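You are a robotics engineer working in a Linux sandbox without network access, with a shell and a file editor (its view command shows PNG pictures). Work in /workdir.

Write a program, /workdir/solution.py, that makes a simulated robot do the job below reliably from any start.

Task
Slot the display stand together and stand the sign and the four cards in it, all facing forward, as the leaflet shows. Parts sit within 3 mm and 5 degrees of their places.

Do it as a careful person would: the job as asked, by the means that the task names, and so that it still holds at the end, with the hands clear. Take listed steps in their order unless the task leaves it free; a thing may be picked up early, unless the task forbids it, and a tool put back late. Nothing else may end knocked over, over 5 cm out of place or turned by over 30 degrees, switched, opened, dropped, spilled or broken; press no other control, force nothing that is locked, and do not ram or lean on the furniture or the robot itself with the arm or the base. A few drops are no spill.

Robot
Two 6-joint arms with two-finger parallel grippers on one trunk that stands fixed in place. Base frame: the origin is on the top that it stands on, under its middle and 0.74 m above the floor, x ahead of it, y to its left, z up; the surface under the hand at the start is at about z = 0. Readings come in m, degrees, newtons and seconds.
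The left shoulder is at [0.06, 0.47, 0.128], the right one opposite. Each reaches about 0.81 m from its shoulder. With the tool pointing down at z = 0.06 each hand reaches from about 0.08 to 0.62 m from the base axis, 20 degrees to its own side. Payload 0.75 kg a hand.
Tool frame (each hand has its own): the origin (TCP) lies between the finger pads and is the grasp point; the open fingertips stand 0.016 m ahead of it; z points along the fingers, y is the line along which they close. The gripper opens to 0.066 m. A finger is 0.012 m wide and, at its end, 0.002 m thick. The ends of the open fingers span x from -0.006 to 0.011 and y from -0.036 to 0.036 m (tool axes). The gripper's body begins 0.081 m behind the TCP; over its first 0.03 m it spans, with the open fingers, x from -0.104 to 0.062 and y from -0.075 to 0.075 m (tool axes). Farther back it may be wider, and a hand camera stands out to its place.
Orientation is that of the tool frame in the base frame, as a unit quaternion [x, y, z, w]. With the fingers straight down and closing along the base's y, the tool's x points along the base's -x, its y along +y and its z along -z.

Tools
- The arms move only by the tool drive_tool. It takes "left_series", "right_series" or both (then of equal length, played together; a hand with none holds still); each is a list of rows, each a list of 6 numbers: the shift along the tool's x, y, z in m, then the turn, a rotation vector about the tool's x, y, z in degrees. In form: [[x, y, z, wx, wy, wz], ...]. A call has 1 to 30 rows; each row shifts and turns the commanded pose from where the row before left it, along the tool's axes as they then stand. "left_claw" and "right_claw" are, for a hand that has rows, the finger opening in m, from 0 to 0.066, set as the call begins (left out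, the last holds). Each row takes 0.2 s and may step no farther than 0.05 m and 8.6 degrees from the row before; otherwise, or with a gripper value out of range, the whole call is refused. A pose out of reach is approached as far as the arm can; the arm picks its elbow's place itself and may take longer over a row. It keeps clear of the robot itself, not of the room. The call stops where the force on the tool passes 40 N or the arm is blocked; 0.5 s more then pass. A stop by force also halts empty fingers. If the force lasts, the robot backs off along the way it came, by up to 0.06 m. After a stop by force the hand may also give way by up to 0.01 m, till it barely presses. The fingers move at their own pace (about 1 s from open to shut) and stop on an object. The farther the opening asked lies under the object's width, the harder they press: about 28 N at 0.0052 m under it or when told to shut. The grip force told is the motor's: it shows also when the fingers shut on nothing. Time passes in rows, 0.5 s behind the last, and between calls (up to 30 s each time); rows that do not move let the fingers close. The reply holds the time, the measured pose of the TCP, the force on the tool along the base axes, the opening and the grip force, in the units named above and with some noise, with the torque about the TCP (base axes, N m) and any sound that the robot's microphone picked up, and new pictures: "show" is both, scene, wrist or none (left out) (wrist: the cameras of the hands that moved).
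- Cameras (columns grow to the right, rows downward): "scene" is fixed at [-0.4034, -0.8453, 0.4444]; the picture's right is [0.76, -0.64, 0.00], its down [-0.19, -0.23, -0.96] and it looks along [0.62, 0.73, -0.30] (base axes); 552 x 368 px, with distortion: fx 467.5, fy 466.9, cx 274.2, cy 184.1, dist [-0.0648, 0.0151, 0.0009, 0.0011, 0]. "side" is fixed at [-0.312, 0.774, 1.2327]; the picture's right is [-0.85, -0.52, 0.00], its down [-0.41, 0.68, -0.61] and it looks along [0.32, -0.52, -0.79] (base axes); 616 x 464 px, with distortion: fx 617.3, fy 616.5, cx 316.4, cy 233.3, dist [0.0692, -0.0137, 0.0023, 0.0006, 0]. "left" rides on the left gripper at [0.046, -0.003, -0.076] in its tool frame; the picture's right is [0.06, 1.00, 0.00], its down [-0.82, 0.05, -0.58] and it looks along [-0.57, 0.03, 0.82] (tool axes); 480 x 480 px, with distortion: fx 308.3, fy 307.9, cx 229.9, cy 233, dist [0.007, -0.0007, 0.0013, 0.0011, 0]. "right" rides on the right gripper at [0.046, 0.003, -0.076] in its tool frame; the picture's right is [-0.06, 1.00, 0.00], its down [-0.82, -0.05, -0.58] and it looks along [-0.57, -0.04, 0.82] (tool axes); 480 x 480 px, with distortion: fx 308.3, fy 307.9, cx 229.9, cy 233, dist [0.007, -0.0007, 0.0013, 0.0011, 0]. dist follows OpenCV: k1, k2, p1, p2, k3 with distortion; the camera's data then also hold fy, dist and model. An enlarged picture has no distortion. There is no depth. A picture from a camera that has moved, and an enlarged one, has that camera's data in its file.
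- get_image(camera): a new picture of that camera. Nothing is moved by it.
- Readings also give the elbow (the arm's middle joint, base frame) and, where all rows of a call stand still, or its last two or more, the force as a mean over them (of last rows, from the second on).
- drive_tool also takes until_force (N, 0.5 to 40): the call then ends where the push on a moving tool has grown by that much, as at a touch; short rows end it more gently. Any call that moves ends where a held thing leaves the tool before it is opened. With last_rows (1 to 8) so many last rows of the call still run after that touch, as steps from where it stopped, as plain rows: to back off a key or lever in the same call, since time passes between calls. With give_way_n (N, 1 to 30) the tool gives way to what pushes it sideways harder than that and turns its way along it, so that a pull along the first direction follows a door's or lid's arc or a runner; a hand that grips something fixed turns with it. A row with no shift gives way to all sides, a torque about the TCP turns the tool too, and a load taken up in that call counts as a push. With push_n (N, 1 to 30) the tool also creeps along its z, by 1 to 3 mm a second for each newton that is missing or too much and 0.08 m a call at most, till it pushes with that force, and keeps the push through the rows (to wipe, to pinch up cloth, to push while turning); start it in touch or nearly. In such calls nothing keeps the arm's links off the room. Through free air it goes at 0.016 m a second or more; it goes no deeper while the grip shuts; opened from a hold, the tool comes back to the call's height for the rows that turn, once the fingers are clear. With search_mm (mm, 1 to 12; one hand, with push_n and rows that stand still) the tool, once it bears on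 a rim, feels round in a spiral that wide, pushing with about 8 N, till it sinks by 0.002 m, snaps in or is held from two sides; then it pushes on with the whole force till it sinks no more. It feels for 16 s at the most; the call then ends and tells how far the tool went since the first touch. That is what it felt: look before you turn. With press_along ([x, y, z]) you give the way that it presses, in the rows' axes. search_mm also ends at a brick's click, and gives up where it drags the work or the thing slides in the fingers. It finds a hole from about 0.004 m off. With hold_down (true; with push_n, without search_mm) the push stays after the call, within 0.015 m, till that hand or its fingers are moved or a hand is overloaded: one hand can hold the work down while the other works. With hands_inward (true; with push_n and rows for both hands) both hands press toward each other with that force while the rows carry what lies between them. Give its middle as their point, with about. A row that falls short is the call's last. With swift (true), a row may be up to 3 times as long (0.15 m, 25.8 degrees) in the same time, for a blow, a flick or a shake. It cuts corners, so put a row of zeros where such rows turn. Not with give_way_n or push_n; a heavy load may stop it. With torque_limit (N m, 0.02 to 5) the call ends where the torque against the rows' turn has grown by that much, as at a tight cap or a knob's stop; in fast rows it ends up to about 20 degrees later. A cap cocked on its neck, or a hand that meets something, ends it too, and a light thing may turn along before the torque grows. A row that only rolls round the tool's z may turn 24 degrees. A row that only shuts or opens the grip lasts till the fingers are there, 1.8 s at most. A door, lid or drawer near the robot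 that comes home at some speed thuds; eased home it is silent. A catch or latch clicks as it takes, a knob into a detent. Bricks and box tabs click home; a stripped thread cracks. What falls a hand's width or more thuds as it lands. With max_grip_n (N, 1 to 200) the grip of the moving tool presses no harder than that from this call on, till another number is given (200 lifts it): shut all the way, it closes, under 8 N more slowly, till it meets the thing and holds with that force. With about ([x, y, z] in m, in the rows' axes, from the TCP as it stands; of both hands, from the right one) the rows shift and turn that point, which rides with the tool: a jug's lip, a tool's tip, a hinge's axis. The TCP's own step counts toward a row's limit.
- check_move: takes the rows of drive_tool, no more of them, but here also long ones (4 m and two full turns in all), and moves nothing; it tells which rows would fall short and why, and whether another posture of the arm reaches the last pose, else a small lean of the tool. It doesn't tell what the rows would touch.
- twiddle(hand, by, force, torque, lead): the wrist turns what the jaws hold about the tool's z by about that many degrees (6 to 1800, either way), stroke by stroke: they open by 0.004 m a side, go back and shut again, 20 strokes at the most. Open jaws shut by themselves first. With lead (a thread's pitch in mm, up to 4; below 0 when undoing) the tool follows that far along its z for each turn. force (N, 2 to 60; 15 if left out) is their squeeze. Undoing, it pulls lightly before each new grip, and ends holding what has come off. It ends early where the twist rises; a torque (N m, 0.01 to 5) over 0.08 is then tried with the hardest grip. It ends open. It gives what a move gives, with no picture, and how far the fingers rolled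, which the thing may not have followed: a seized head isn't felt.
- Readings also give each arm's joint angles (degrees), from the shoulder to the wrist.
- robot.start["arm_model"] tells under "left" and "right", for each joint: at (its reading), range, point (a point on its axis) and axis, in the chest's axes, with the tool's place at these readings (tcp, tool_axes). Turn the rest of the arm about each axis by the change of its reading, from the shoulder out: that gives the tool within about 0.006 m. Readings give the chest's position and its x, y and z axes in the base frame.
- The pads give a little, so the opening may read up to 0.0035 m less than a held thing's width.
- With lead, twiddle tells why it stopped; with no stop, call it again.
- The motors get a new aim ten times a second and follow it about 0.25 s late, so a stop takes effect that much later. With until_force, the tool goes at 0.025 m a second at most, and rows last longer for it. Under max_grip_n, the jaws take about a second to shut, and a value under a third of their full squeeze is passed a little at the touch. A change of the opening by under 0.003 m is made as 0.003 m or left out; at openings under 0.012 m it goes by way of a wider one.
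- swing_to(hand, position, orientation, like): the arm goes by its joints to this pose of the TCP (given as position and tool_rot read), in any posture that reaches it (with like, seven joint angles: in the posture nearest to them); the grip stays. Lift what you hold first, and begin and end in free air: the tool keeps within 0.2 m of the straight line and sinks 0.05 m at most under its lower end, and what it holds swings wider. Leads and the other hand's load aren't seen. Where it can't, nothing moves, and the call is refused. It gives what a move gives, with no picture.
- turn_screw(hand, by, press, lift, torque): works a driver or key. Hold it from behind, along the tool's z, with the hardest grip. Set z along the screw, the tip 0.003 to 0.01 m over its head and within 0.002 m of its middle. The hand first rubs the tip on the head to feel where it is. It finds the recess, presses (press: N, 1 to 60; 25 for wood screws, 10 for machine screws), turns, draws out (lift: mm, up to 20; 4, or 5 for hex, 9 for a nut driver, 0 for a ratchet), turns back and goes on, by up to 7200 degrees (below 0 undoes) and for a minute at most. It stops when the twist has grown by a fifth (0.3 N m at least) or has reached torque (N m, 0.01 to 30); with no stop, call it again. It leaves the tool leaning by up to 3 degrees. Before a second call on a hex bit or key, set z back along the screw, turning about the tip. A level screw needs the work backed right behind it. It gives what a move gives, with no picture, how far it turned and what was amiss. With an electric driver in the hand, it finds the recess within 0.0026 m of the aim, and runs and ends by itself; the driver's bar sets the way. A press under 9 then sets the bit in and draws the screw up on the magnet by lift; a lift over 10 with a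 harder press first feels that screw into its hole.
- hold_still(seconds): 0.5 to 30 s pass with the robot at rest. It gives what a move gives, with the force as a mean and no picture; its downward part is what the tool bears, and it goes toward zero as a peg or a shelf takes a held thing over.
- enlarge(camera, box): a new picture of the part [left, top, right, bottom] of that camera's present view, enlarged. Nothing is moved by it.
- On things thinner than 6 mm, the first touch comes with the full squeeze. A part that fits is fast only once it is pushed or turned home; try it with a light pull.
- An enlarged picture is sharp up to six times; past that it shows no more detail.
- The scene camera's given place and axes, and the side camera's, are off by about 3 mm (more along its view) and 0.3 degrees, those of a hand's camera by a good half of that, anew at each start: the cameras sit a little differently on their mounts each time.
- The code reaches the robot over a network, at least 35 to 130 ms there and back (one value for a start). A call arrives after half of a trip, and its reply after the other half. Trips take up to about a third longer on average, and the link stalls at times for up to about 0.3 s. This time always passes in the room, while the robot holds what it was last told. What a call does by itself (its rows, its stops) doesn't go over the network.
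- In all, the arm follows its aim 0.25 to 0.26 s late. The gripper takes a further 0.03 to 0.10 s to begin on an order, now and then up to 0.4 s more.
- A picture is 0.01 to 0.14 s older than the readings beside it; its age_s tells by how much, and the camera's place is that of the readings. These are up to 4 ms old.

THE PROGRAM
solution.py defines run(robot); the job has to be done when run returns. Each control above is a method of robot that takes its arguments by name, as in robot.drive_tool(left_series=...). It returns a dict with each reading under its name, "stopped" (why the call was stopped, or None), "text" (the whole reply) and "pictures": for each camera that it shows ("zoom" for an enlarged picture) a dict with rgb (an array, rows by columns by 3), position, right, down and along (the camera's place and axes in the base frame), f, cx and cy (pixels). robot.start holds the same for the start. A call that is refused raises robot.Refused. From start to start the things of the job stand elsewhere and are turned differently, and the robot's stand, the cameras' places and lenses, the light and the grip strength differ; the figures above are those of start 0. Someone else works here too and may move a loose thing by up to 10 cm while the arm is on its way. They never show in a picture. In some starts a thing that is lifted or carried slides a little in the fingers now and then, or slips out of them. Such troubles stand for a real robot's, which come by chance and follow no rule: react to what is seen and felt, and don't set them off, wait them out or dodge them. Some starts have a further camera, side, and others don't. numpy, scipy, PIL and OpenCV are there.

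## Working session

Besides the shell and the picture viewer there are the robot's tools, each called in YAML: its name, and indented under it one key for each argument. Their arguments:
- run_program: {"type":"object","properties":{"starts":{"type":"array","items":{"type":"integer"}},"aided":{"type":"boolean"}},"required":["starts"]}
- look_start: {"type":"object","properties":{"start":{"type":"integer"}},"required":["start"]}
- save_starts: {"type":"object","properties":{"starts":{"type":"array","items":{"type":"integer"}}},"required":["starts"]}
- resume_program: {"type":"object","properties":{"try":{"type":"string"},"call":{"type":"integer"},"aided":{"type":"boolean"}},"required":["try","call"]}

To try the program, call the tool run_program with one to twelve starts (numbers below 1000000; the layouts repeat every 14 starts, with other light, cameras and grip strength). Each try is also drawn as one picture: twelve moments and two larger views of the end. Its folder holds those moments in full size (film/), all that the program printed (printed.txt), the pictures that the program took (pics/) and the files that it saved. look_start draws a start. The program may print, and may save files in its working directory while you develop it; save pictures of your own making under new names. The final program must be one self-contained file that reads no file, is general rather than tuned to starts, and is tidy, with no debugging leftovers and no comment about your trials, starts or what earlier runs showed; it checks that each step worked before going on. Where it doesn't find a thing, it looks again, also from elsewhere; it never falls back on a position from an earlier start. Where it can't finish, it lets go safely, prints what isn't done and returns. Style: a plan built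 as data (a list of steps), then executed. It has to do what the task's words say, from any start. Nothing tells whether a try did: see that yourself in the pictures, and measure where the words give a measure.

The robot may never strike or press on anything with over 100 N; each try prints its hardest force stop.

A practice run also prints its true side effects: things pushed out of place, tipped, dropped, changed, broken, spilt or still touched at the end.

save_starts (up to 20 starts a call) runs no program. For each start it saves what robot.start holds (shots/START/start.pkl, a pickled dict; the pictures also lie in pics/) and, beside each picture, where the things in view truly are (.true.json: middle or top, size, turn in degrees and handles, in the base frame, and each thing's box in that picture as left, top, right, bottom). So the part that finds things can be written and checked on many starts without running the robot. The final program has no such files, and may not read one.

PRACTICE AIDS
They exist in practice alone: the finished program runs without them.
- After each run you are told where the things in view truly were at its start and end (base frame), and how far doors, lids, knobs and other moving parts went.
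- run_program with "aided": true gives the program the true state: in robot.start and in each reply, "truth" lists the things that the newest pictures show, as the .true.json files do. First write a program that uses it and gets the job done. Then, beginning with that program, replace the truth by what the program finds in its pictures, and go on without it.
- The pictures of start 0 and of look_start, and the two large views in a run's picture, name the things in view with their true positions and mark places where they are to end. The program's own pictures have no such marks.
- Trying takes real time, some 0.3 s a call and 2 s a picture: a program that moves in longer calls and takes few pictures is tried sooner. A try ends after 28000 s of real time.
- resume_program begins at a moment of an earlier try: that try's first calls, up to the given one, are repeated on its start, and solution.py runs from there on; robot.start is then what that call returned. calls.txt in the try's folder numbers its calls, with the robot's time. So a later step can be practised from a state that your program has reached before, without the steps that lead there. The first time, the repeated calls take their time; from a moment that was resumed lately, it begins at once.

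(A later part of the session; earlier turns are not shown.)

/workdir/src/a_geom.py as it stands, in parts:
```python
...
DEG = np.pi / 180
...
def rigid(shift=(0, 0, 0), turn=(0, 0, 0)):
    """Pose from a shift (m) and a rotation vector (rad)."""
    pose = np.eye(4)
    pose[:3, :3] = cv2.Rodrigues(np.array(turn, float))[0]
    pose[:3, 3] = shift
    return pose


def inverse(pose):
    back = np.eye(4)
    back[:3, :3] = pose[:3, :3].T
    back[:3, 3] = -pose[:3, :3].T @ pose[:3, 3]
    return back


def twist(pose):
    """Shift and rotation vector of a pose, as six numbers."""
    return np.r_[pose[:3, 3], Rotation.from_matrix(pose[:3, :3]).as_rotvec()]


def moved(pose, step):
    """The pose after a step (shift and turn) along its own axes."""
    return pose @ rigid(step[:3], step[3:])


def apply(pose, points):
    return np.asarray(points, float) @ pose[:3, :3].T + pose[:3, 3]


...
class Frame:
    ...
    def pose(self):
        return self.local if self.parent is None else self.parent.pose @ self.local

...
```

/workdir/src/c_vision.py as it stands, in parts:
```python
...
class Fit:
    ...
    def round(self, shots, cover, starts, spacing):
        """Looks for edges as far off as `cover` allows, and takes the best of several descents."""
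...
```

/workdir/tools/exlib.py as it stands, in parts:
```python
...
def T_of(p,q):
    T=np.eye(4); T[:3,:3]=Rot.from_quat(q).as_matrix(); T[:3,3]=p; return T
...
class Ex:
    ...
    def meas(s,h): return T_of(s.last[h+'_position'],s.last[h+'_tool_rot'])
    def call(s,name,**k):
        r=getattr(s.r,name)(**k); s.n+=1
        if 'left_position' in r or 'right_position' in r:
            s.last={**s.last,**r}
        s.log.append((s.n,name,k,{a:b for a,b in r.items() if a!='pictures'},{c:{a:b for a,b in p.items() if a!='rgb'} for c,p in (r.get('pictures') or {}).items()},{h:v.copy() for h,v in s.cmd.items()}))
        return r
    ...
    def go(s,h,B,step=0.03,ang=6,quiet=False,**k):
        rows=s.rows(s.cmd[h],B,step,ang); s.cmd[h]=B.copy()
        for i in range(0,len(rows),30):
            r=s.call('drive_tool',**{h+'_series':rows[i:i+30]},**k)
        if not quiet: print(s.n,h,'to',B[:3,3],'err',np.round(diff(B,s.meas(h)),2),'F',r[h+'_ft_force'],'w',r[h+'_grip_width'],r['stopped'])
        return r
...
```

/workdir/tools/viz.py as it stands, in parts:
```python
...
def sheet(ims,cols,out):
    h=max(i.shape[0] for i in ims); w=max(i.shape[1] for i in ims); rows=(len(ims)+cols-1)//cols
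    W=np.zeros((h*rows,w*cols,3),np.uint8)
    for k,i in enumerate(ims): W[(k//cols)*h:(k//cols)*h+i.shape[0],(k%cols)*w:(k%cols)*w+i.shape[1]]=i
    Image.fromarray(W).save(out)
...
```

View /workdir/scratch/m.png

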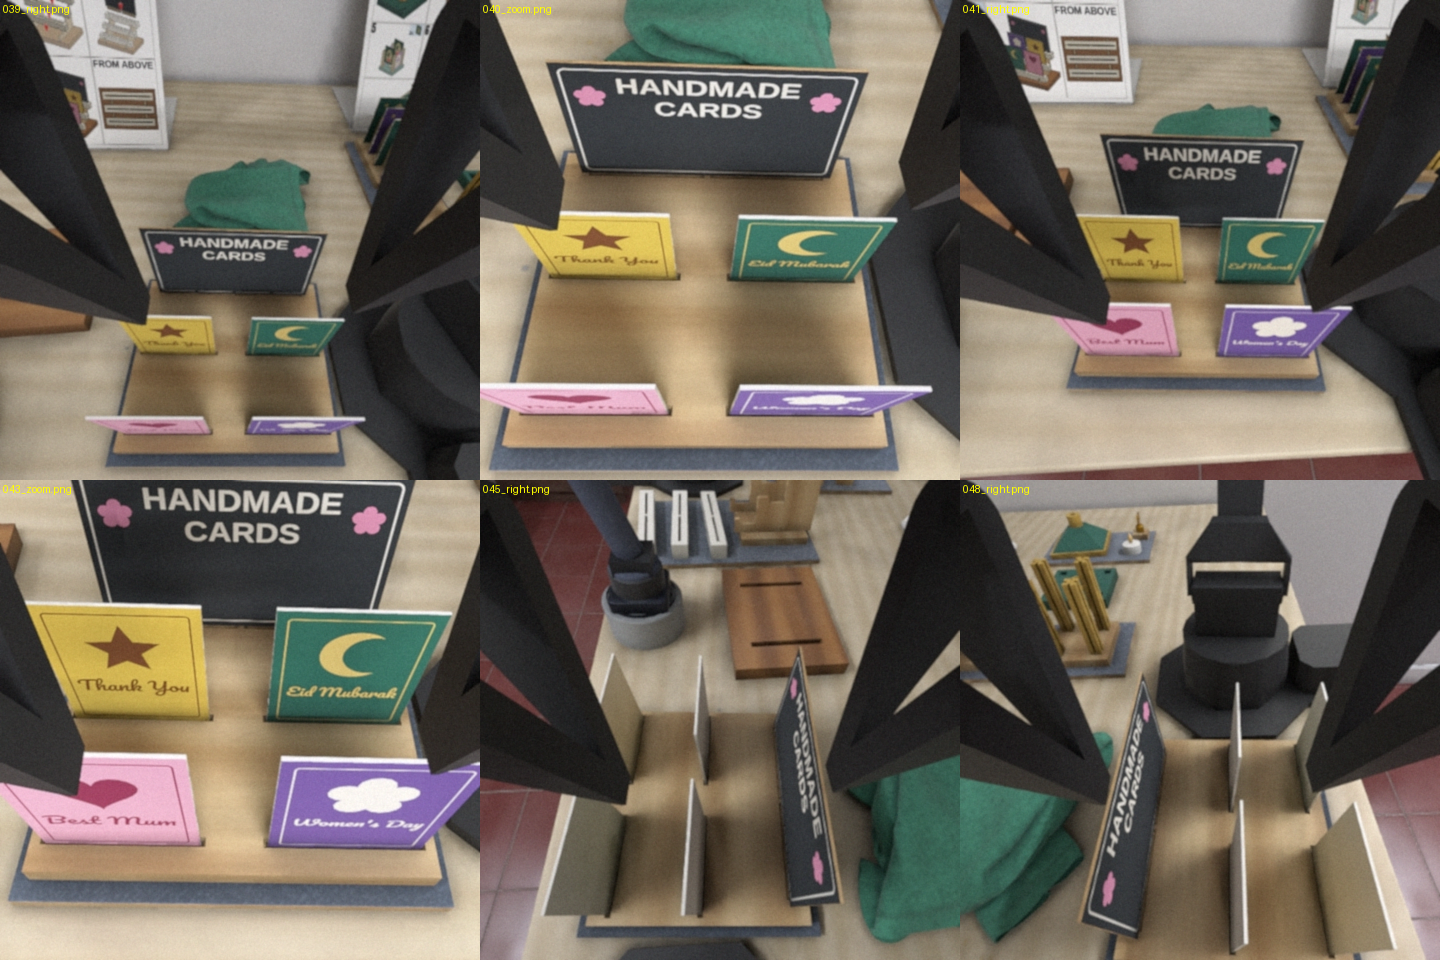

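```bash
cd /workdir && cat > scratch/e4.py <<'EOF'
J6=[0,1,3,4,5,6]
def fk(m,q):
    T=np.eye(4); ax=[]
    for j,a in zip(J6,q):
        p=np.array(m['point'][j]); w=np.array(m['axis'][j],float); w/=np.linalg.norm(w)
        ax.append((apply(T,p),T[:3,:3]@w))
        R=rigid((0,0,0),w*(a-m['at'][j]*DEG)); R[:3,3]=p-R[:3,:3]@p; T=T@R
    T0=np.eye(4); u,_,v=np.linalg.svd(np.array(m['tool_axes']).T); T0[:3,:3]=u@v; T0[:3,3]=m['tcp']
    T=T@T0
    J=np.array([np.r_[T[:3,:3].T@np.cross(w,T[:3,3]-p),T[:3,:3].T@w] for p,w in ax]).T
    T[2,3]+=.128
    return T,J
def run(robot):
    e=Ex(robot); out=[]
    for h,sg in (('left',1),('right',-1)):
        m=robot.start['arm_model'][h]
        e.go(h,pose([0.25,0.4*sg,0.28]),quiet=True)
        for k,(p,yaw) in enumerate([((0.17,0.0,0.17),-90),((0.2,0.24,0.24),0),((0.05,0.25,0.2),-90)]):
            if h=='right' and k>0: continue
            B=pose([p[0],p[1]*sg,0.28],yaw*sg); e.go(h,B,quiet=True)
            B=pose([p[0],p[1]*sg,p[2]],yaw*sg); e.go(h,B,quiet=True)
            e.call('drive_tool',**{h+'_series':[[0]*6]*3})
            q0=np.array(e.last[h+'_joint angles'])[J6]*DEG; T0=fk(m,q0)[0]; C0=e.cmd[h].copy(); dq=np.zeros(6)
            steps=[0]+[-.25]*16+[0,0]+[.25]*20+[0,0]+[-.1]*10+[.1]*10+[-3,0,0,3,0,0]
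            for s in steps:
                dq+=s*DEG*np.array([.5,1,.6,.8,.5,.6])
                e.go(h,C0@inverse(T0)@fk(m,q0+dq)[0],quiet=True)
                out.append((h,k,s,dq.copy(),e.cmd[h].copy(),e.meas(h),np.array(e.last[h+'_joint angles'])[J6],e.last[h+'_ft_force'],e.last['time_s']))
            e.go(h,pose([p[0],p[1]*sg,0.28],yaw*sg),quiet=True)
        e.go(h,pose([0.25,0.4*sg,0.28]),quiet=True)
    pickle.dump((robot.start['arm_model'],out),open('id.pkl','wb'))
EOF
cat src/a_geom.py tools/exlib.py scratch/e4.py > solution.py
```

```text
(no output)
```

run_program:
  starts: [3,10]

```text
start 3: the program ran to its end; ended at 256 s after 288 calls; force stops 0; side effects: none; picture: runs/008_start3/film.png
truly, at the start (base frame, m): oak plinth middle [0.179, 0.002, 0.01], turned -87.0 degrees; stepped cheek middle [0.191, 0.281, 0.054], turned -86.0 degrees; stepped cheek middle [0.195, 0.211, 0.054], turned -86.0 degrees; slotted ledge middle [-0.019, 0.236, 0.019], turned -85.0 degrees; slotted ledge middle [0.038, 0.236, 0.019], turned -88.0 degrees; slotted ledge middle [0.094, 0.235, 0.019], turned -85.0 degrees; green stall card middle [0.072, -0.312, 0.061], turned -93.0 degrees; pink stall card middle [0.007, -0.202, 0.061], turned -93.0 degrees; purple stall card middle [0.002, -0.308, 0.061], turned -93.0 degrees; yellow stall card middle [0.077, -0.206, 0.061], turned -93.0 degrees; stall sign middle [0.148, -0.262, 0.069], turned -93.0 degrees; lantern post middle [0.305, -0.517, 0.065], turned -90.0 degrees; purple lantern panel middle [0.356, -0.545, 0.057], turned -90.0 degrees; green lantern panel middle [0.39, -0.545, 0.057], turned -90.0 degrees; lantern post middle [0.305, -0.573, 0.065], turned -90.0 degrees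; lantern post middle [0.25, -0.517, 0.065], turned -90.0 degrees
truly, at the end (base frame, m): oak plinth middle [0.179, 0.002, 0.01], turned -87.0 degrees; stepped cheek middle [0.191, 0.281, 0.054], turned -86.0 degrees; stepped cheek middle [0.195, 0.211, 0.054], turned -86.0 degrees; slotted ledge middle [-0.019, 0.236, 0.019], turned -85.0 degrees; slotted ledge middle [0.038, 0.236, 0.019], turned -88.0 degrees; slotted ledge middle [0.094, 0.235, 0.019], turned -85.0 degrees; green stall card middle [0.072, -0.312, 0.061], turned -93.0 degrees; pink stall card middle [0.007, -0.202, 0.061], turned -93.0 degrees; purple stall card middle [0.002, -0.308, 0.061], turned -93.0 degrees; yellow stall card middle [0.077, -0.206, 0.061], turned -93.0 degrees; stall sign middle [0.148, -0.262, 0.069], turned -93.0 degrees; lantern post middle [0.25, -0.517, 0.065], turned -90.0 degrees; lantern post middle [0.305, -0.517, 0.065], turned -90.0 degrees; crescent type block middle [0.249, 0.429, 0.02], turned -86.0 degrees; letter a type block middle [0.313, 0.429, 0.02], turned -93.0 degrees; lantern post middle [0.25, -0.573, 0.065], turned -90.0 degrees

start 10: the program ran to its end; ended at 249 s after 288 calls; force stops 0; side effects: none; picture: runs/008_start10/film.png
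truly, at the start (base frame, m): oak plinth middle [0.165, -0.002, 0.01], turned -86.0 degrees; stepped cheek middle [0.212, 0.28, 0.054], turned -88.0 degrees; stepped cheek middle [0.215, 0.21, 0.054], turned -88.0 degrees; slotted ledge middle [0.002, 0.242, 0.019], turned -87.0 degrees; slotted ledge middle [0.058, 0.24, 0.019], turned -90.0 degrees; slotted ledge middle [0.114, 0.238, 0.019], turned -87.0 degrees; green stall card middle [0.097, -0.294, 0.061], turned -89.0 degrees; pink stall card middle [0.024, -0.189, 0.061], turned -89.0 degrees; purple stall card middle [0.027, -0.295, 0.061], turned -89.0 degrees; yellow stall card middle [0.094, -0.188, 0.061], turned -89.0 degrees; stall sign middle [0.169, -0.239, 0.069], turned -89.0 degrees; lantern post middle [0.305, -0.517, 0.065], turned -90.0 degrees; green lantern panel middle [0.39, -0.545, 0.057], turned -90.0 degrees; purple lantern panel middle [0.356, -0.545, 0.057], turned -90.0 degrees; letter i type block middle [0.377, 0.495, 0.02], turned -98.0 degrees; purple lantern panel middle [0.424, -0.545, 0.057], turned -90.0 degrees
truly, at the end (base frame, m): oak plinth middle [0.165, -0.002, 0.01], turned -86.0 degrees; stepped cheek middle [0.212, 0.28, 0.054], turned -88.0 degrees; stepped cheek middle [0.215, 0.21, 0.054], turned -88.0 degrees; slotted ledge middle [0.002, 0.242, 0.019], turned -87.0 degrees; slotted ledge middle [0.058, 0.24, 0.019], turned -90.0 degrees; slotted ledge middle [0.114, 0.238, 0.019], turned -87.0 degrees; green stall card middle [0.097, -0.294, 0.061], turned -89.0 degrees; pink stall card middle [0.024, -0.189, 0.061], turned -89.0 degrees; purple stall card middle [0.027, -0.295, 0.061], turned -89.0 degrees; yellow stall card middle [0.094, -0.188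, 0.061], turned -89.0 degrees; stall sign middle [0.169, -0.239, 0.069], turned -89.0 degrees; lantern post middle [0.25, -0.517, 0.065], turned -90.0 degrees; lantern post middle [0.305, -0.517, 0.065], turned -90.0 degrees; crescent type block middle [0.249, 0.429, 0.02], turned -86.0 degrees; letter a type block middle [0.313, 0.429, 0.02], turned -93.0 degrees; lantern post middle [0.25, -0.573, 0.065], turned -90.0 degrees
```

```bash
cd /workdir && python3 -c "import matplotlib; print(matplotlib.__version__)"; cat > tools/plot.py <<'EOF'
def plot(series,w=420,h=260,title=''):
    im=np.full((h,w,3),255,np.uint8); X=np.concatenate([np.asarray(s[0],float) for s in series]); Y=np.concatenate([np.asarray(s[1],float) for s in series])
    x0,x1,y0,y1=X.min(),X.max()+1e-9,Y.min(),Y.max()+1e-9
    cols=[(200,0,0),(0,130,0),(0,0,220),(200,120,0),(150,0,150),(0,150,150)]
    f=lambda x,y:(int(40+(x-x0)/(x1-x0)*(w-50)),int(h-20-(y-y0)/(y1-y0)*(h-40)))
    if y0<0<y1: cv2.line(im,f(x0,0),f(x1,0),(190,190,190))
    for s,c in zip(series,cols*5):
        P=[f(a,b) for a,b in zip(s[0],s[1])]
        if len(s)<3:
            for a,b in zip(P,P[1:]): cv2.line(im,a,b,c,1,cv2.LINE_AA)
        for a in P: cv2.circle(im,a,2,c,-1)
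    T=lambda t,p:cv2.putText(im,t,p,cv2.FONT_HERSHEY_SIMPLEX,.38,(0,0,0),1,cv2.LINE_AA)
    T(title,(60,12));T('%.2f'%y1,(0,24));T('%.2f'%y0,(0,h-20));T('%.2f'%x0,(30,h-5));T('%.2f'%x1,(w-45,h-5))
    return im
EOF
cat > scratch/g1.py <<'EOF'
for f in ('src/a_geom.py','tools/viz.py','tools/plot.py','tools/exlib.py','scratch/e4.py'): exec(open(f).read())
ims=[]
D={S:pickle.load(open(f'runs/008_start{S}/id.pkl','rb')) for S in (3,10)}
for h,k in (('left',0),('left',1),('left',2),('right',0)):
    ser=[[] for _ in range(6)]
    for S in (3,10):
        M,out=D[S]; O=[o for o in out if o[0]==h and o[1]==k]
        off=np.array([np.linalg.solve(fk(M[h],o[6]*DEG)[1],twist(inverse(o[5])@o[4])) for o in O])/DEG
        dq=np.array([o[3] for o in O])/DEG
        for j in range(6): ser[j].append((dq[:,j],off[:,j]))
        print(h,k,S,O[0][6])
    ims+=[plot(ser[j],260,230,f'{h}{k} j{j}') for j in range(6)]
sheet(ims,6,'scratch/m.png')
EOF
python3 scratch/g1.py
```

```text
left 0 3 [ 77.1  28.   64.8  -0.9  89.8 -13. ]
left 0 10 [ 77.3  27.7  65.3  -1.1  89.7 -12.9]
left 1 3 [ 59.6 -16.1 105.7  -0.7  91.4  59.1]
left 1 10 [ 59.7 -16.  105.7  -0.9  91.6  59.4]
left 2 3 [ 93.5 -24.7 120.5  -0.9  85.9   3.5]
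left 2 10 [ 93.5 -25.6 121.   -1.   85.9   3.4]
right 0 3 [ 77.   28.1  65.   -0.9  89.5 -13. ]
right 0 10 [ 77.1  27.9  64.8  -0.8  89.6 -12.8]Traceback (most recent call last):
  File "<string>", line 1, in <module>
    import matplotlib; print(matplotlib.__version__)
    ^^^^^^^^^^^^^^^^^
ModuleNotFoundError: No module named 'matplotlib'
```

View /workdir/scratch/m.png

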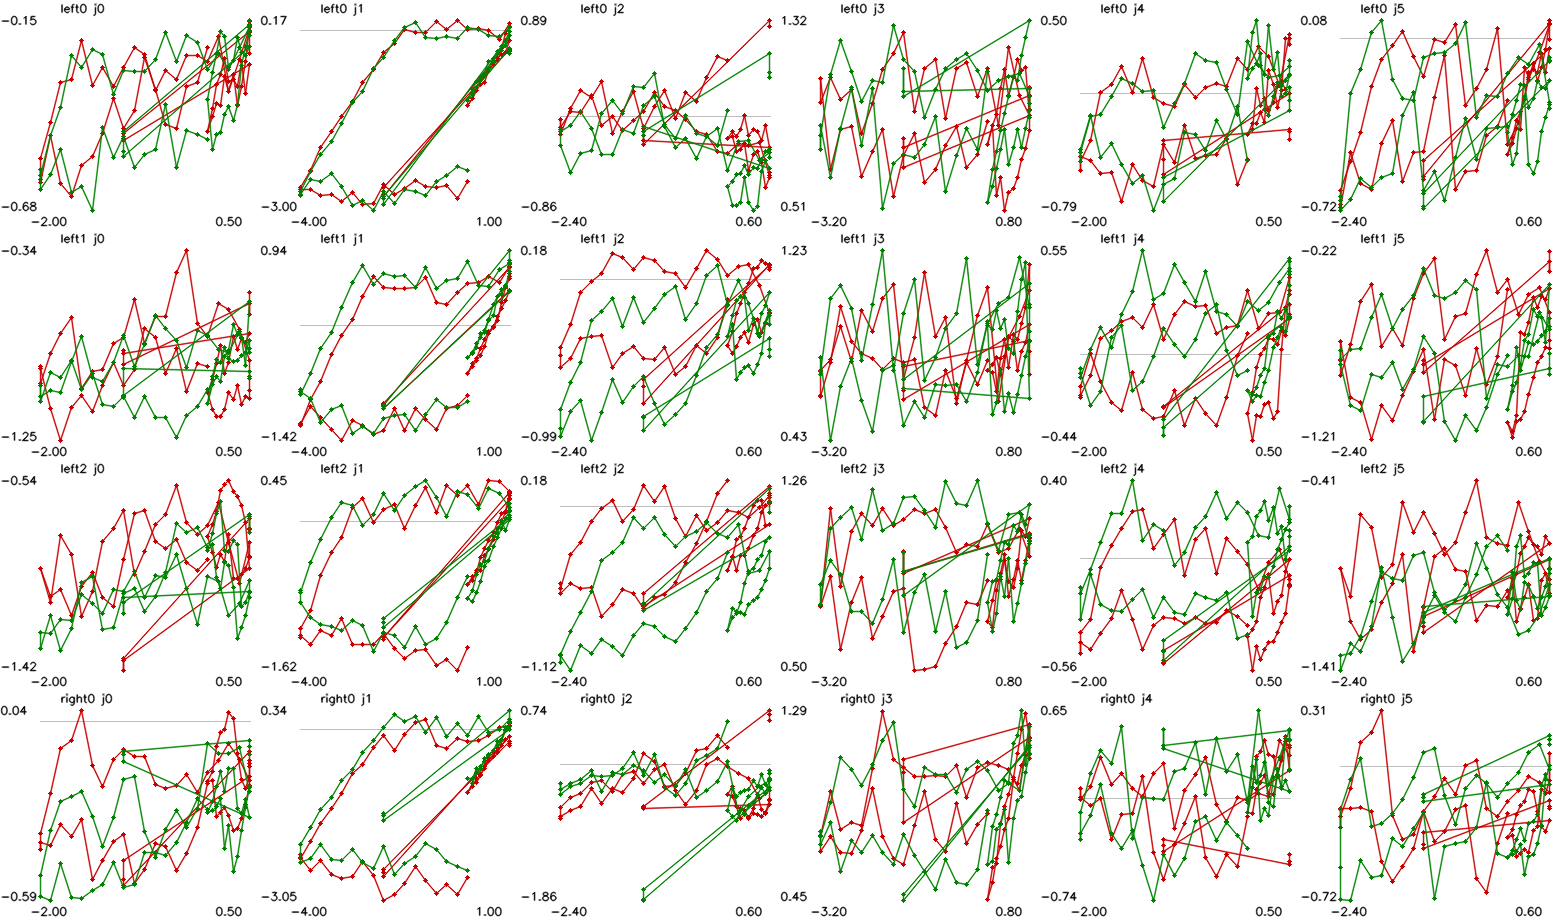

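```bash
cd /workdir && cat > scratch/g2.py <<'EOF'
for f in ('src/a_geom.py','tools/viz.py','tools/plot.py','tools/exlib.py','scratch/e4.py'): exec(open(f).read())
M,out=pickle.load(open(f'runs/008_start3/id.pkl','rb'))
h='left'
O=[o for o in out if o[0]==h and o[1]==0]
q0=O[0][6]*DEG; T0,J=fk(M[h],q0)
np.set_printoptions(precision=2,suppress=True,linewidth=200,floatmode='fixed',sign=' ')
for o in O:
    q=o[6]*DEG
    for _ in range(3):
        T,J=fk(M[h],q); q=q+np.linalg.solve(J,twist(inverse(T)@T0@inverse(O[0][5])@o[5]))
    print(o[3]/DEG,(q-q0)/DEG,np.round(o[6]-O[0][6],1)[:3],np.round((o[5]-O[0][5])[:3,3]*1000,1))
EOF
python3 scratch/g2.py
```

```text
[ 0.00  0.00  0.00  0.00  0.00  0.00] [ 0.00  0.00  0.00  0.00  0.00  0.00] [ 0.00  0.00  0.00] [ 0.00  0.00  0.00]
[-0.12 -0.25 -0.15 -0.20 -0.12 -0.15] [-0.04  0.01 -0.14 -0.06  0.03 -0.04] [-0.10 -0.10  0.00] [ 0.60 -0.30  0.60]
[-0.25 -0.50 -0.30 -0.40 -0.25 -0.30] [-0.15 -0.45 -0.10 -0.20 -0.41 -0.15] [-0.20 -0.60  0.00] [ 2.30 -1.10  4.30]
[-0.38 -0.75 -0.45 -0.60 -0.38 -0.45] [-0.17 -0.69 -0.01 -0.58 -0.43 -0.16] [-0.20 -0.80  0.00] [ 3.60 -0.40  5.90]
[-0.50 -1.00 -0.60 -0.80 -0.50 -0.60] [-0.31 -0.96 -0.23 -0.69 -0.55 -0.30] [-0.30 -1.10 -0.10] [ 5.40 -1.10  9.30]
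[-0.62 -1.25 -0.75 -1.00 -0.62 -0.75] [-0.55 -1.30 -0.16 -0.77 -0.65 -0.38] [-0.60 -1.40 -0.20] [ 7.60 -0.40 11.80]
[-0.75 -1.50 -0.90 -1.20 -0.75 -0.90] [-0.77 -1.43 -0.54 -0.89 -1.02 -1.09] [-0.80 -1.60 -0.50] [10.50 -2.30 14.90]
[-0.87 -1.75 -1.05 -1.40 -0.87 -1.05] [-0.76 -1.59 -0.51 -1.31 -0.90 -1.07] [-0.80 -1.70 -0.50] [11.60 -1.40 16.20]
[-1.00 -2.00 -1.20 -1.60 -1.00 -1.20] [-0.84 -2.00 -0.46 -1.41 -1.14 -0.99] [-0.90 -2.10 -0.50] [12.70 -1.50 19.50]
[-1.12 -2.25 -1.35 -1.80 -1.12 -1.35] [-1.05 -1.96 -0.91 -1.42 -1.00 -1.13] [-1.10 -2.20 -0.60] [14.80 -2.10 21.50]
[-1.25 -2.50 -1.50 -2.00 -1.25 -1.50] [-1.09 -2.22 -0.86 -1.92 -1.17 -1.17] [-1.10 -2.40 -0.70] [16.80 -1.80 23.50]
[-1.38 -2.75 -1.65 -2.20 -1.38 -1.65] [-1.16 -2.63 -0.85 -2.00 -1.38 -1.57] [-1.20 -2.70 -0.90] [17.80 -1.90 27.10]
[-1.50 -3.00 -1.80 -2.40 -1.50 -1.80] [-1.27 -2.75 -1.46 -2.09 -1.28 -1.62] [-1.40 -2.90 -1.40] [19.40 -3.10 31.30]
[-1.62 -3.25 -1.95 -2.60 -1.62 -1.95] [-1.31 -3.11 -1.46 -2.50 -1.61 -1.58] [-1.40 -3.20 -1.40] [21.30 -3.40 34.60]
[-1.75 -3.50 -2.10 -2.80 -1.75 -2.10] [-1.48 -3.34 -1.67 -2.68 -1.73 -1.76] [-1.50 -3.50 -1.60] [23.50 -3.70 37.80]
[-1.87 -3.75 -2.25 -3.00 -1.87 -2.25] [-1.76 -3.68 -1.65 -2.69 -1.93 -2.04] [-1.80 -3.80 -1.60] [25.90 -3.30 40.70]
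[-2.00 -4.00 -2.40 -3.20 -2.00 -2.40] [-1.76 -3.95 -1.55 -3.28 -2.09 -1.96] [-1.80 -4.00 -1.60] [27.90 -2.70 42.60]
[-2.00 -4.00 -2.40 -3.20 -2.00 -2.40] [-1.77 -3.91 -1.68 -3.28 -2.00 -1.98] [-1.80 -4.00 -1.60] [28.00 -2.80 43.00]
[-2.00 -4.00 -2.40 -3.20 -2.00 -2.40] [-1.83 -3.98 -1.62 -3.18 -2.06 -2.03] [-1.90 -4.10 -1.60] [28.10 -2.70 43.20]
[-1.87 -3.75 -2.25 -3.00 -1.87 -2.25] [-1.80 -3.98 -1.67 -3.08 -2.06 -2.01] [-1.90 -4.10 -1.70] [27.60 -3.00 43.50]
[-1.75 -3.50 -2.10 -2.80 -1.75 -2.10] [-1.78 -4.07 -1.56 -2.78 -2.24 -1.98] [-1.90 -4.10 -1.70] [26.50 -3.50 43.70]
[-1.62 -3.25 -1.95 -2.60 -1.62 -1.95] [-1.66 -4.07 -1.62 -2.63 -2.15 -2.02] [-1.70 -4.10 -1.60] [24.90 -3.80 43.90]
[-1.50 -3.00 -1.80 -2.40 -1.50 -1.80] [-1.63 -4.05 -1.21 -2.25 -2.13 -1.99] [-1.70 -4.10 -1.20] [23.10 -2.90 41.40]
[-1.38 -2.75 -1.65 -2.20 -1.38 -1.65] [-1.37 -4.04 -1.17 -2.19 -1.82 -1.89] [-1.40 -4.10 -1.20] [20.40 -2.40 41.00]
[-1.25 -2.50 -1.50 -2.00 -1.25 -1.50] [-1.29 -4.09 -0.92 -2.14 -1.91 -1.80] [-1.30 -4.10 -1.00] [19.40 -2.10 40.10]
[-1.12 -2.25 -1.35 -1.80 -1.12 -1.35] [-1.10 -4.06 -0.88 -2.02 -1.51 -1.54] [-1.20 -4.10 -0.90] [17.10 -1.20 39.50]
[-1.00 -2.00 -1.20 -1.60 -1.00 -1.20] [-1.02 -4.08 -0.83 -1.91 -1.34 -1.30] [-1.10 -4.10 -0.90] [15.90 -0.70 39.30]
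[-0.88 -1.75 -1.05 -1.40 -0.88 -1.05] [-0.94 -3.98 -0.86 -1.38 -1.19 -1.30] [-1.00 -4.10 -0.80] [13.40 -1.00 38.50]
[-0.75 -1.50 -0.90 -1.20 -0.75 -0.90] [-0.79 -3.96 -0.59 -1.37 -1.21 -1.14] [-0.80 -4.10 -0.50] [11.90 -0.60 36.90]
[-0.63 -1.25 -0.75 -1.00 -0.63 -0.75] [-0.55 -3.65 -0.41 -1.22 -1.00 -1.06] [-0.60 -3.80 -0.40] [ 9.20 -0.20 33.20]
[-0.50 -1.00 -0.60 -0.80 -0.50 -0.60] [-0.48 -3.41 -0.17 -0.78 -0.94 -0.57] [-0.50 -3.50 -0.20] [  6.90   0.00  29.80]
[-0.38 -0.75 -0.45 -0.60 -0.38 -0.45] [-0.32 -3.34  0.07 -0.79 -0.84 -0.49] [-0.30 -3.40  0.10] [  5.40   0.80  27.90]
[-0.25 -0.50 -0.30 -0.40 -0.25 -0.30] [-0.25 -2.96  0.25 -0.63 -0.69 -0.42] [-0.30 -3.00  0.20] [  4.10   1.30  23.70]
[-0.13 -0.25 -0.15 -0.20 -0.13 -0.15] [-0.12 -2.86  0.55 -0.29 -0.75 -0.45] [-0.20 -3.00  0.60] [  1.70   1.50  21.30]
[-0.00 -0.00  0.00  0.00 -0.00  0.00] [ 0.03 -2.45  0.71 -0.22 -0.55  0.19] [-0.10 -2.50  0.70] [  0.00   2.10  17.00]
[ 0.12  0.25  0.15  0.20  0.12  0.15] [ 0.10 -2.22  0.77  0.22 -0.58  0.25] [ 0.00 -2.20  0.70] [-2.00  1.60 14.70]
[ 0.25  0.50  0.30  0.40  0.25  0.30] [ 0.38 -1.94  0.93  0.08 -0.39  0.22] [ 0.30 -2.00  1.00] [-4.10  2.20 11.50]
[ 0.37  0.75  0.45  0.60  0.37  0.45] [ 0.43 -1.54  1.04  0.47 -0.06  0.25] [ 0.40 -1.60  1.10] [-6.10  3.10  7.60]
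[ 0.50  1.00  0.60  0.80  0.50  0.60] [ 0.47 -1.54  1.49  0.76 -0.28  0.29] [ 0.50 -1.60  1.50] [-7.60  3.70  5.30]
[ 0.50  1.00  0.60  0.80  0.50  0.60] [ 0.46 -1.49  1.46  0.82 -0.21  0.27] [ 0.50 -1.60  1.50] [-7.70  3.80  5.00]
[ 0.50  1.00  0.60  0.80  0.50  0.60] [ 0.47 -1.49  1.51  0.82 -0.25  0.28] [ 0.50 -1.60  1.50] [-7.80  3.80  4.80]
[ 0.45  0.90  0.54  0.72  0.45  0.54] [ 0.52 -1.49  1.55  0.82 -0.30  0.33] [ 0.50 -1.60  1.50] [-8.20  3.70  4.50]
[ 0.40  0.80  0.48  0.64  0.40  0.48] [ 0.53 -1.34  1.27  0.78  0.00  0.35] [ 0.50 -1.40  1.20] [-8.20  3.60  4.80]
[ 0.35  0.70  0.42  0.56  0.35  0.42] [ 0.53 -1.25  1.11  0.78  0.06  0.35] [ 0.50 -1.40  1.20] [-8.10  3.20  4.80]
[ 0.30  0.60  0.36  0.48  0.30  0.36] [ 0.39 -1.27  1.09  0.75 -0.15  0.21] [ 0.40 -1.40  1.10] [-6.70  2.70  5.10]
[ 0.25  0.50  0.30  0.40  0.25  0.30] [ 0.39 -1.31  1.19  0.69 -0.30  0.21] [ 0.40 -1.40  1.20] [-6.40  2.60  4.90]
[ 0.20  0.40  0.24  0.32  0.20  0.24] [ 0.29 -1.31  0.88  0.69  0.00  0.11] [ 0.30 -1.40  0.90] [-5.60  2.70  6.50]
[ 0.15  0.30  0.18  0.24  0.15  0.18] [ 0.32 -1.32  0.87  0.47 -0.11  0.31] [ 0.30 -1.40  0.90] [-5.00  2.40  6.60]
[ 0.10  0.20  0.12  0.16  0.10  0.12] [ 0.26 -1.31  0.85  0.47 -0.09  0.25] [ 0.20 -1.40  0.80] [-4.50  2.50  6.70]
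[ 0.05  0.10  0.06  0.08  0.05  0.06] [ 0.25 -1.24  0.66  0.09 -0.15  0.24] [ 0.20 -1.40  0.80] [-2.90  1.90  7.00]
[-0.00 -0.00  0.00  0.00 -0.00  0.00] [ 0.24 -1.23  0.64  0.09 -0.13  0.23] [ 0.20 -1.40  0.80] [-2.80  1.90  7.10]
[ 0.05  0.10  0.06  0.08  0.05  0.06] [ 0.22 -1.23  0.61  0.09 -0.11  0.22] [ 0.20 -1.40  0.80] [-2.70  1.90  7.20]
[ 0.10  0.20  0.12  0.16  0.10  0.12] [ 0.21 -1.26  0.71  0.13 -0.34  0.20] [ 0.20 -1.40  0.80] [-2.60  1.50  6.90]
[ 0.15  0.30  0.18  0.24  0.15  0.18] [ 0.23 -1.25  0.69  0.09 -0.16  0.23] [ 0.20 -1.40  0.80] [-2.80  2.00  7.00]
[ 0.20  0.40  0.24  0.32  0.20  0.24] [ 0.24 -1.18  0.62  0.09 -0.16  0.24] [ 0.20 -1.40  0.80] [-2.80  1.70  6.80]
[ 0.25  0.50  0.30  0.40  0.25  0.30] [ 0.36 -1.27  0.85  0.28 -0.02  0.19] [ 0.30 -1.40  0.90] [-4.70  2.70  6.30]
[ 0.30  0.60  0.36  0.48  0.30  0.36] [ 0.41 -1.27  0.85  0.28 -0.02  0.24] [ 0.30 -1.40  0.90] [-5.10  2.60  6.30]
[ 0.35  0.70  0.42  0.56  0.35  0.42] [ 0.48 -1.27  0.92  0.28 -0.08  0.31] [ 0.40 -1.40  0.90] [-5.70  2.50  6.00]
[ 0.40  0.80  0.48  0.64  0.40  0.48] [ 0.46 -1.24  1.06  0.40 -0.06  0.29] [ 0.40 -1.30  1.10] [-6.10  3.00  5.00]
[ 0.45  0.90  0.54  0.72  0.45  0.54] [ 0.60 -1.16  0.97  0.47  0.05  0.43] [ 0.50 -1.30  1.20] [-7.50  2.70  4.80]
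[ 0.50  1.00  0.60  0.80  0.50  0.60] [ 0.58 -1.27  1.23  0.75  0.12  0.39] [ 0.50 -1.30  1.20] [-8.50  3.80  4.40]
[-1.00 -2.00 -1.20 -1.60 -1.00 -1.20] [-0.80 -1.83 -0.33 -1.37 -0.94 -0.95] [-0.90 -2.00 -0.20] [12.00 -0.60 17.30]
[-1.00 -2.00 -1.20 -1.60 -1.00 -1.20] [-0.81 -1.86 -0.38 -1.49 -1.04 -0.87] [-0.90 -2.00 -0.30] [12.60 -1.00 17.90]
[-1.00 -2.00 -1.20 -1.60 -1.00 -1.20] [-0.82 -1.97 -0.31 -1.45 -1.17 -0.89] [-0.90 -2.00 -0.30] [12.60 -1.10 18.40]
[ 0.50  1.00  0.60  0.80  0.50  0.60] [ 0.48 -1.11  0.06  0.67  0.37  0.30] [ 0.50 -1.20  0.00] [-6.70  0.60  9.10]
[ 0.50  1.00  0.60  0.80  0.50  0.60] [ 0.49 -1.09  0.13  0.73  0.39  0.30] [ 0.50 -1.10  0.10] [-7.00  0.80  8.60]
[ 0.50  1.00  0.60  0.80  0.50  0.60] [ 0.55 -1.08  0.12  0.64  0.44  0.37] [ 0.50 -1.10  0.10] [-7.20  0.90  8.50]
```

```bash
cd /workdir && cat > scratch/g3.py <<'EOF'
for f in ('src/a_geom.py','tools/viz.py','tools/plot.py','tools/exlib.py','scratch/e4.py'): exec(open(f).read())
from scipy.optimize import least_squares
np.set_printoptions(precision=2,suppress=True,linewidth=200,floatmode='fixed',sign=' ')
for S in range(14):
    st=pickle.load(open(f'shots/{S}/start.pkl','rb'))
    if S<6: print(S,[(st[h+'_position'],st[h+'_tool_rot']) for h in('left','right')])
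print(st['arm_model']['left'])
for S in (3,10):
    M,out=pickle.load(open(f'runs/008_start{S}/id.pkl','rb')); st=pickle.load(open(f'shots/{S}/start.pkl','rb'))
    h='left'; O=[o for o in out if o[0]==h]; R0=T_of(st[h+'_position'],st[h+'_tool_rot']); J0=fk(M[h],np.array(st[h+'_joint angles'])[J6]*DEG)[1]
    Js=[fk(M[h],o[6]*DEG)[1] for o in O]
    def offs(x):
        E=moved(R0,J0@x)@inverse(R0)
        return np.array([np.linalg.solve(J,twist(inverse(o[5])@E@o[4])) for o,J in zip(O,Js)])/DEG
    R=least_squares(lambda x:np.r_[offs(x)[:,[0,3,5]].ravel(),x/DEG],np.zeros(6)); print(S,'initial lag',R.x/DEG)
    F=offs(R.x)
    for k in range(3):
        I=[i for i,o in enumerate(O) if o[1]==k]
        print(k,'neg',F[I[6:17]].mean(0),'pos',F[I[31:39]].mean(0),'sd',F[I[6:17]].std(0))
        z=np.array([O[i][7] for i in I]); A=np.c_[F[I],np.ones(len(I))]
        tau=np.array([Js[i].T@np.r_[O[i][5][:3,:3].T@O[i][7],0,0,0] for i in I]); print('   Fz per deg',np.linalg.lstsq(A,z[:,2],rcond=None)[0], 'Fz range',z[:,2].min(),z[:,2].max())
EOF
python3 scratch/g3.py
```

```text
0 [([0.3955, 0.4695, 0.2045], [0.0, 1.0, 0.001, -0.005]), ([0.3322, -0.4712, 0.3339], [0.001, 1.0, -0.001, -0.003])]
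1 [([0.2902, -0.0083, 0.214], [0.001, 1.0, 0.006, -0.003]), ([0.3483, -0.4819, 0.3076], [0.001, 1.0, 0.0, -0.004])]
2 [([0.2902, 0.0097, 0.2144], [0.001, 1.0, 0.006, -0.003]), ([0.3981, -0.4243, 0.2591], [0.0, 1.0, -0.002, -0.005])]
3 [([0.3961, 0.4699, 0.2482], [-0.001, 1.0, 0.001, -0.004]), ([0.3467, -0.4843, 0.253], [0.001, 1.0, 0.0, -0.004])]
4 [([0.3957, 0.4706, 0.2337], [0.001, 1.0, 0.0, -0.005]), ([0.3449, -0.4016, 0.2385], [-0.001, 1.0, -0.002, -0.004])]
5 [([0.3964, 0.4708, 0.2827], [0.0, 1.0, 0.0, -0.005]), ([0.368, -0.3964, 0.2871], [0.0, 1.0, 0.0, -0.003])]
{'at': [56.43, 48.6, 0.0, 15.19, -0.02, 117.02, 56.28], 'range': [[-175.0, 175.0], [-104.0, 70.0], [0.0, 0.0], [2.0, 178.0], [-175.0, 175.0], [-105.0, 126.0], [-175.0, 175.0]], 'point': [[0.06, 0.47, -0.048], [0.06, 0.47, 0.0], [0.06, 0.47, 0.0], [0.2062, 0.2497, 0.1538], [0.3054, 0.1002, 0.2421], [0.355, 0.0254, 0.2863], [0.3542, 0.0267, 0.1816]], 'axis': [[0.0, 0.0, -1.0], [0.8332, 0.553, 0.0], [0.0, 0.0, 0.0], [0.8332, 0.553, 0.0], [-0.4961, 0.7475, -0.4417], [0.8331, 0.5531, 0.0004], [0.0075, -0.012, 0.9999]], 'slides': [False, False, False, False, False, False, False], 'tcp': [0.3536, 0.0278, 0.0866], 'tool_axes': [[-1.0, 0.0016, 0.0067], [0.0017, 0.9999, 0.012], [-0.0067, 0.012, -0.9999]]}
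3 initial lag [ 0.16 -0.67 -0.07 -0.06 -0.15  0.09]
0 neg [-0.05 -2.81  0.10 -0.12 -0.59 -0.13] pos [ 0.12  0.01 -0.29  0.16  0.09  0.16] sd [ 0.10  0.10  0.16  0.13  0.13  0.18]
   Fz per deg [-0.96 -0.26  3.50  1.33  6.34 -0.40  1.64] Fz range -3.6 3.1
1 neg [-0.12 -1.51 -0.39 -0.08 -0.37 -0.22] pos [ 0.16  0.23  0.08  0.05  0.03  0.28] sd [ 0.12  0.12  0.07  0.10  0.11  0.16]
   Fz per deg [-0.21  0.02  2.42 -0.42  5.07 -0.80  1.08] Fz range -3.1 3.7
2 neg [-0.03 -1.16 -0.47 -0.24 -0.48 -0.12] pos [ 0.06  0.47  0.10  0.11 -0.20  0.15] sd [ 0.13  0.11  0.07  0.12  0.08  0.18]
   Fz per deg [ 0.65  0.86  2.59  0.27  1.87 -1.06  1.01] Fz range -3.2 2.4
10 initial lag [ 0.07 -0.78 -0.12  0.00 -0.04  0.01]
0 neg [-0.09 -2.89 -0.06 -0.13 -0.48 -0.19] pos [ 0.17 -0.20 -0.31  0.17  0.11  0.18] sd [ 0.06  0.18  0.28  0.14  0.18  0.14]
   Fz per deg [-1.55 -0.42  2.85  0.10  5.98  1.85  0.70] Fz range -3.3 3.1
1 neg [-0.10 -1.52 -0.80 -0.24 -0.08 -0.10] pos [ 0.04  0.23 -0.14  0.19  0.21  0.03] sd [ 0.10  0.16  0.12  0.12  0.13  0.13]
   Fz per deg [-0.21 -0.23  3.70  1.24  2.92 -0.24  1.29] Fz range -3.1 2.7
2 neg [-0.07 -1.11 -0.90 -0.20 -0.24 -0.13] pos [-0.09  0.31 -0.20  0.17  0.18 -0.04] sd [ 0.10  0.13  0.09  0.10  0.07  0.14]
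   Fz per deg [ 0.58  1.65  2.40 -2.03  0.38 -0.47  1.46] Fz range -3.1 2.9
```

```bash
cd /workdir && cat runs/006_start3/pics/005_left.json; echo; cat runs/006_start3/pics/007_zoom.json; echo; python3 - <<'EOF'
import pickle
L=pickle.load(open('runs/006_start3/log.pkl','rb'))
for l in L[3:6]: print(l[1],l[2] if l[1]!='drive_tool' else '',{k:v for k,v in l[3].items()})
st=pickle.load(open('shots/3/start.pkl','rb')); print(st.keys(), st['pictures']['left'].keys())
EOF
```

```text
{"position": [0.2003, 0.0763, 0.1936], "right": [-0.9986, -0.0508, -0.0107], "down": [-0.0474, 0.8101, 0.5844], "along": [-0.021, 0.5842, -0.8114], "f": 308.3, "cx": 229.9, "cy": 233.0, "fy": 307.9, "dist": [0.007, -0.0007, 0.0013, 0.0011, 0], "model": "radial", "age_s": 0.048}
{"position": [0.2008, 0.0757, 0.1931], "right": [-0.9983, -0.0568, -0.0106], "down": [-0.0523, 0.8083, 0.5864], "along": [-0.0248, 0.586, -0.81], "f": 1345.8, "cx": 396.5, "cy": -134.9, "age_s": 0.042}
drive_tool  {'stopped': None, 'text': "time_s: 8.1\nleft_position: [0.199, 0.1234, 0.1179]\nleft_tool_rot: [-0.703, 0.711, 0.001, 0.008]\nleft_ft_force: [-2.5, 4.0, -0.9]\nleft_ft_torque: [0.0, -0.03, 0.02]\nleft_grip_width: 0.066\nleft_finger_force: 0.1\nleft_joint angles: [68.6, 6.4, 0.0, 103.5, -0.8, 70.5, 158.2]\nleft_elbow: [0.094, 0.384, 0.42]\nright_position: [0.3466, -0.4844, 0.2531]\nright_tool_rot: [0.001, 1.0, 0.0, -0.004]\nright_ft_force: [-1.1, -0.2, -0.6]\nright_ft_torque: [0.01, -0.01, -0.04]\nright_grip_width: 0.066\nright_finger_force: 0.1\nright_joint angles: [-2.8, -13.3, 0.0, 99.6, 0.0, 94.1, -2.8]\nright_elbow: [0.049, -0.4691, 0.4339]\nleft joints allow a turn about the tool's z of: [330.0, -10.0]\nchest position: [-0.0001, -0.0, 0.1279]\nchest axes: [[1.0, 0.0, 0.0], [0.0, 1.0, 0.0], [0.0, 0.0, 1.0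]]", 'time_s': 8.1, 'left_position': [0.199, 0.1234, 0.1179], 'left_tool_rot': [-0.703, 0.711, 0.001, 0.008], 'left_ft_force': [-2.5, 4.0, -0.9], 'left_ft_torque': [0.0, -0.03, 0.02], 'left_grip_width': 0.066, 'left_finger_force': 0.1, 'left_joint angles': [68.6, 6.4, 0.0, 103.5, -0.8, 70.5, 158.2], 'left_elbow': [0.094, 0.384, 0.42], 'right_position': [0.3466, -0.4844, 0.2531], 'right_tool_rot': [0.001, 1.0, 0.0, -0.004], 'right_ft_force': [-1.1, -0.2, -0.6], 'right_ft_torque': [0.01, -0.01, -0.04], 'right_grip_width': 0.066, 'right_finger_force': 0.1, 'right_joint angles': [-2.8, -13.3, 0.0, 99.6, 0.0, 94.1, -2.8], 'right_elbow': [0.049, -0.4691, 0.4339], "left joints allow a turn about the tool's z of": [330.0, -10.0], 'chest position': [-0.0001, -0.0, 0.1279], 'chest axes': [[1.0, 0.0, 0.0], [0.0, 1.0, 0.0], [0.0, 0.0, 1.0]]}
enlarge {'camera': 'left', 'box': [119, 169, 359, 409]} {'stopped': None, 'text': '2.00 times; it has an f, cx and cy of its own', '2.00 times; it has an f, cx and cy of its own': ''}
enlarge {'camera': 'left', 'box': [139, 264, 249, 374]} {'stopped': None, 'text': '4.37 times; it has an f, cx and cy of its own', '4.37 times; it has an f, cx and cy of its own': ''}
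dict_keys(['stopped', 'text', 'time_s', 'left_position', 'left_tool_rot', 'left_ft_force', 'left_ft_torque', 'left_grip_width', 'left_finger_force', 'left_joint angles', 'left_elbow', 'right_position', 'right_tool_rot', 'right_ft_force', 'right_ft_torque', 'right_grip_width', 'right_finger_force', 'right_joint angles', 'right_elbow', 'chest position', 'chest axes', 'pictures', 'arm_model']) dict_keys(['position', 'right', 'down', 'along', 'f', 'cx', 'cy', 'fy', 'dist', 'model', 'age_s', 'rgb'])
```

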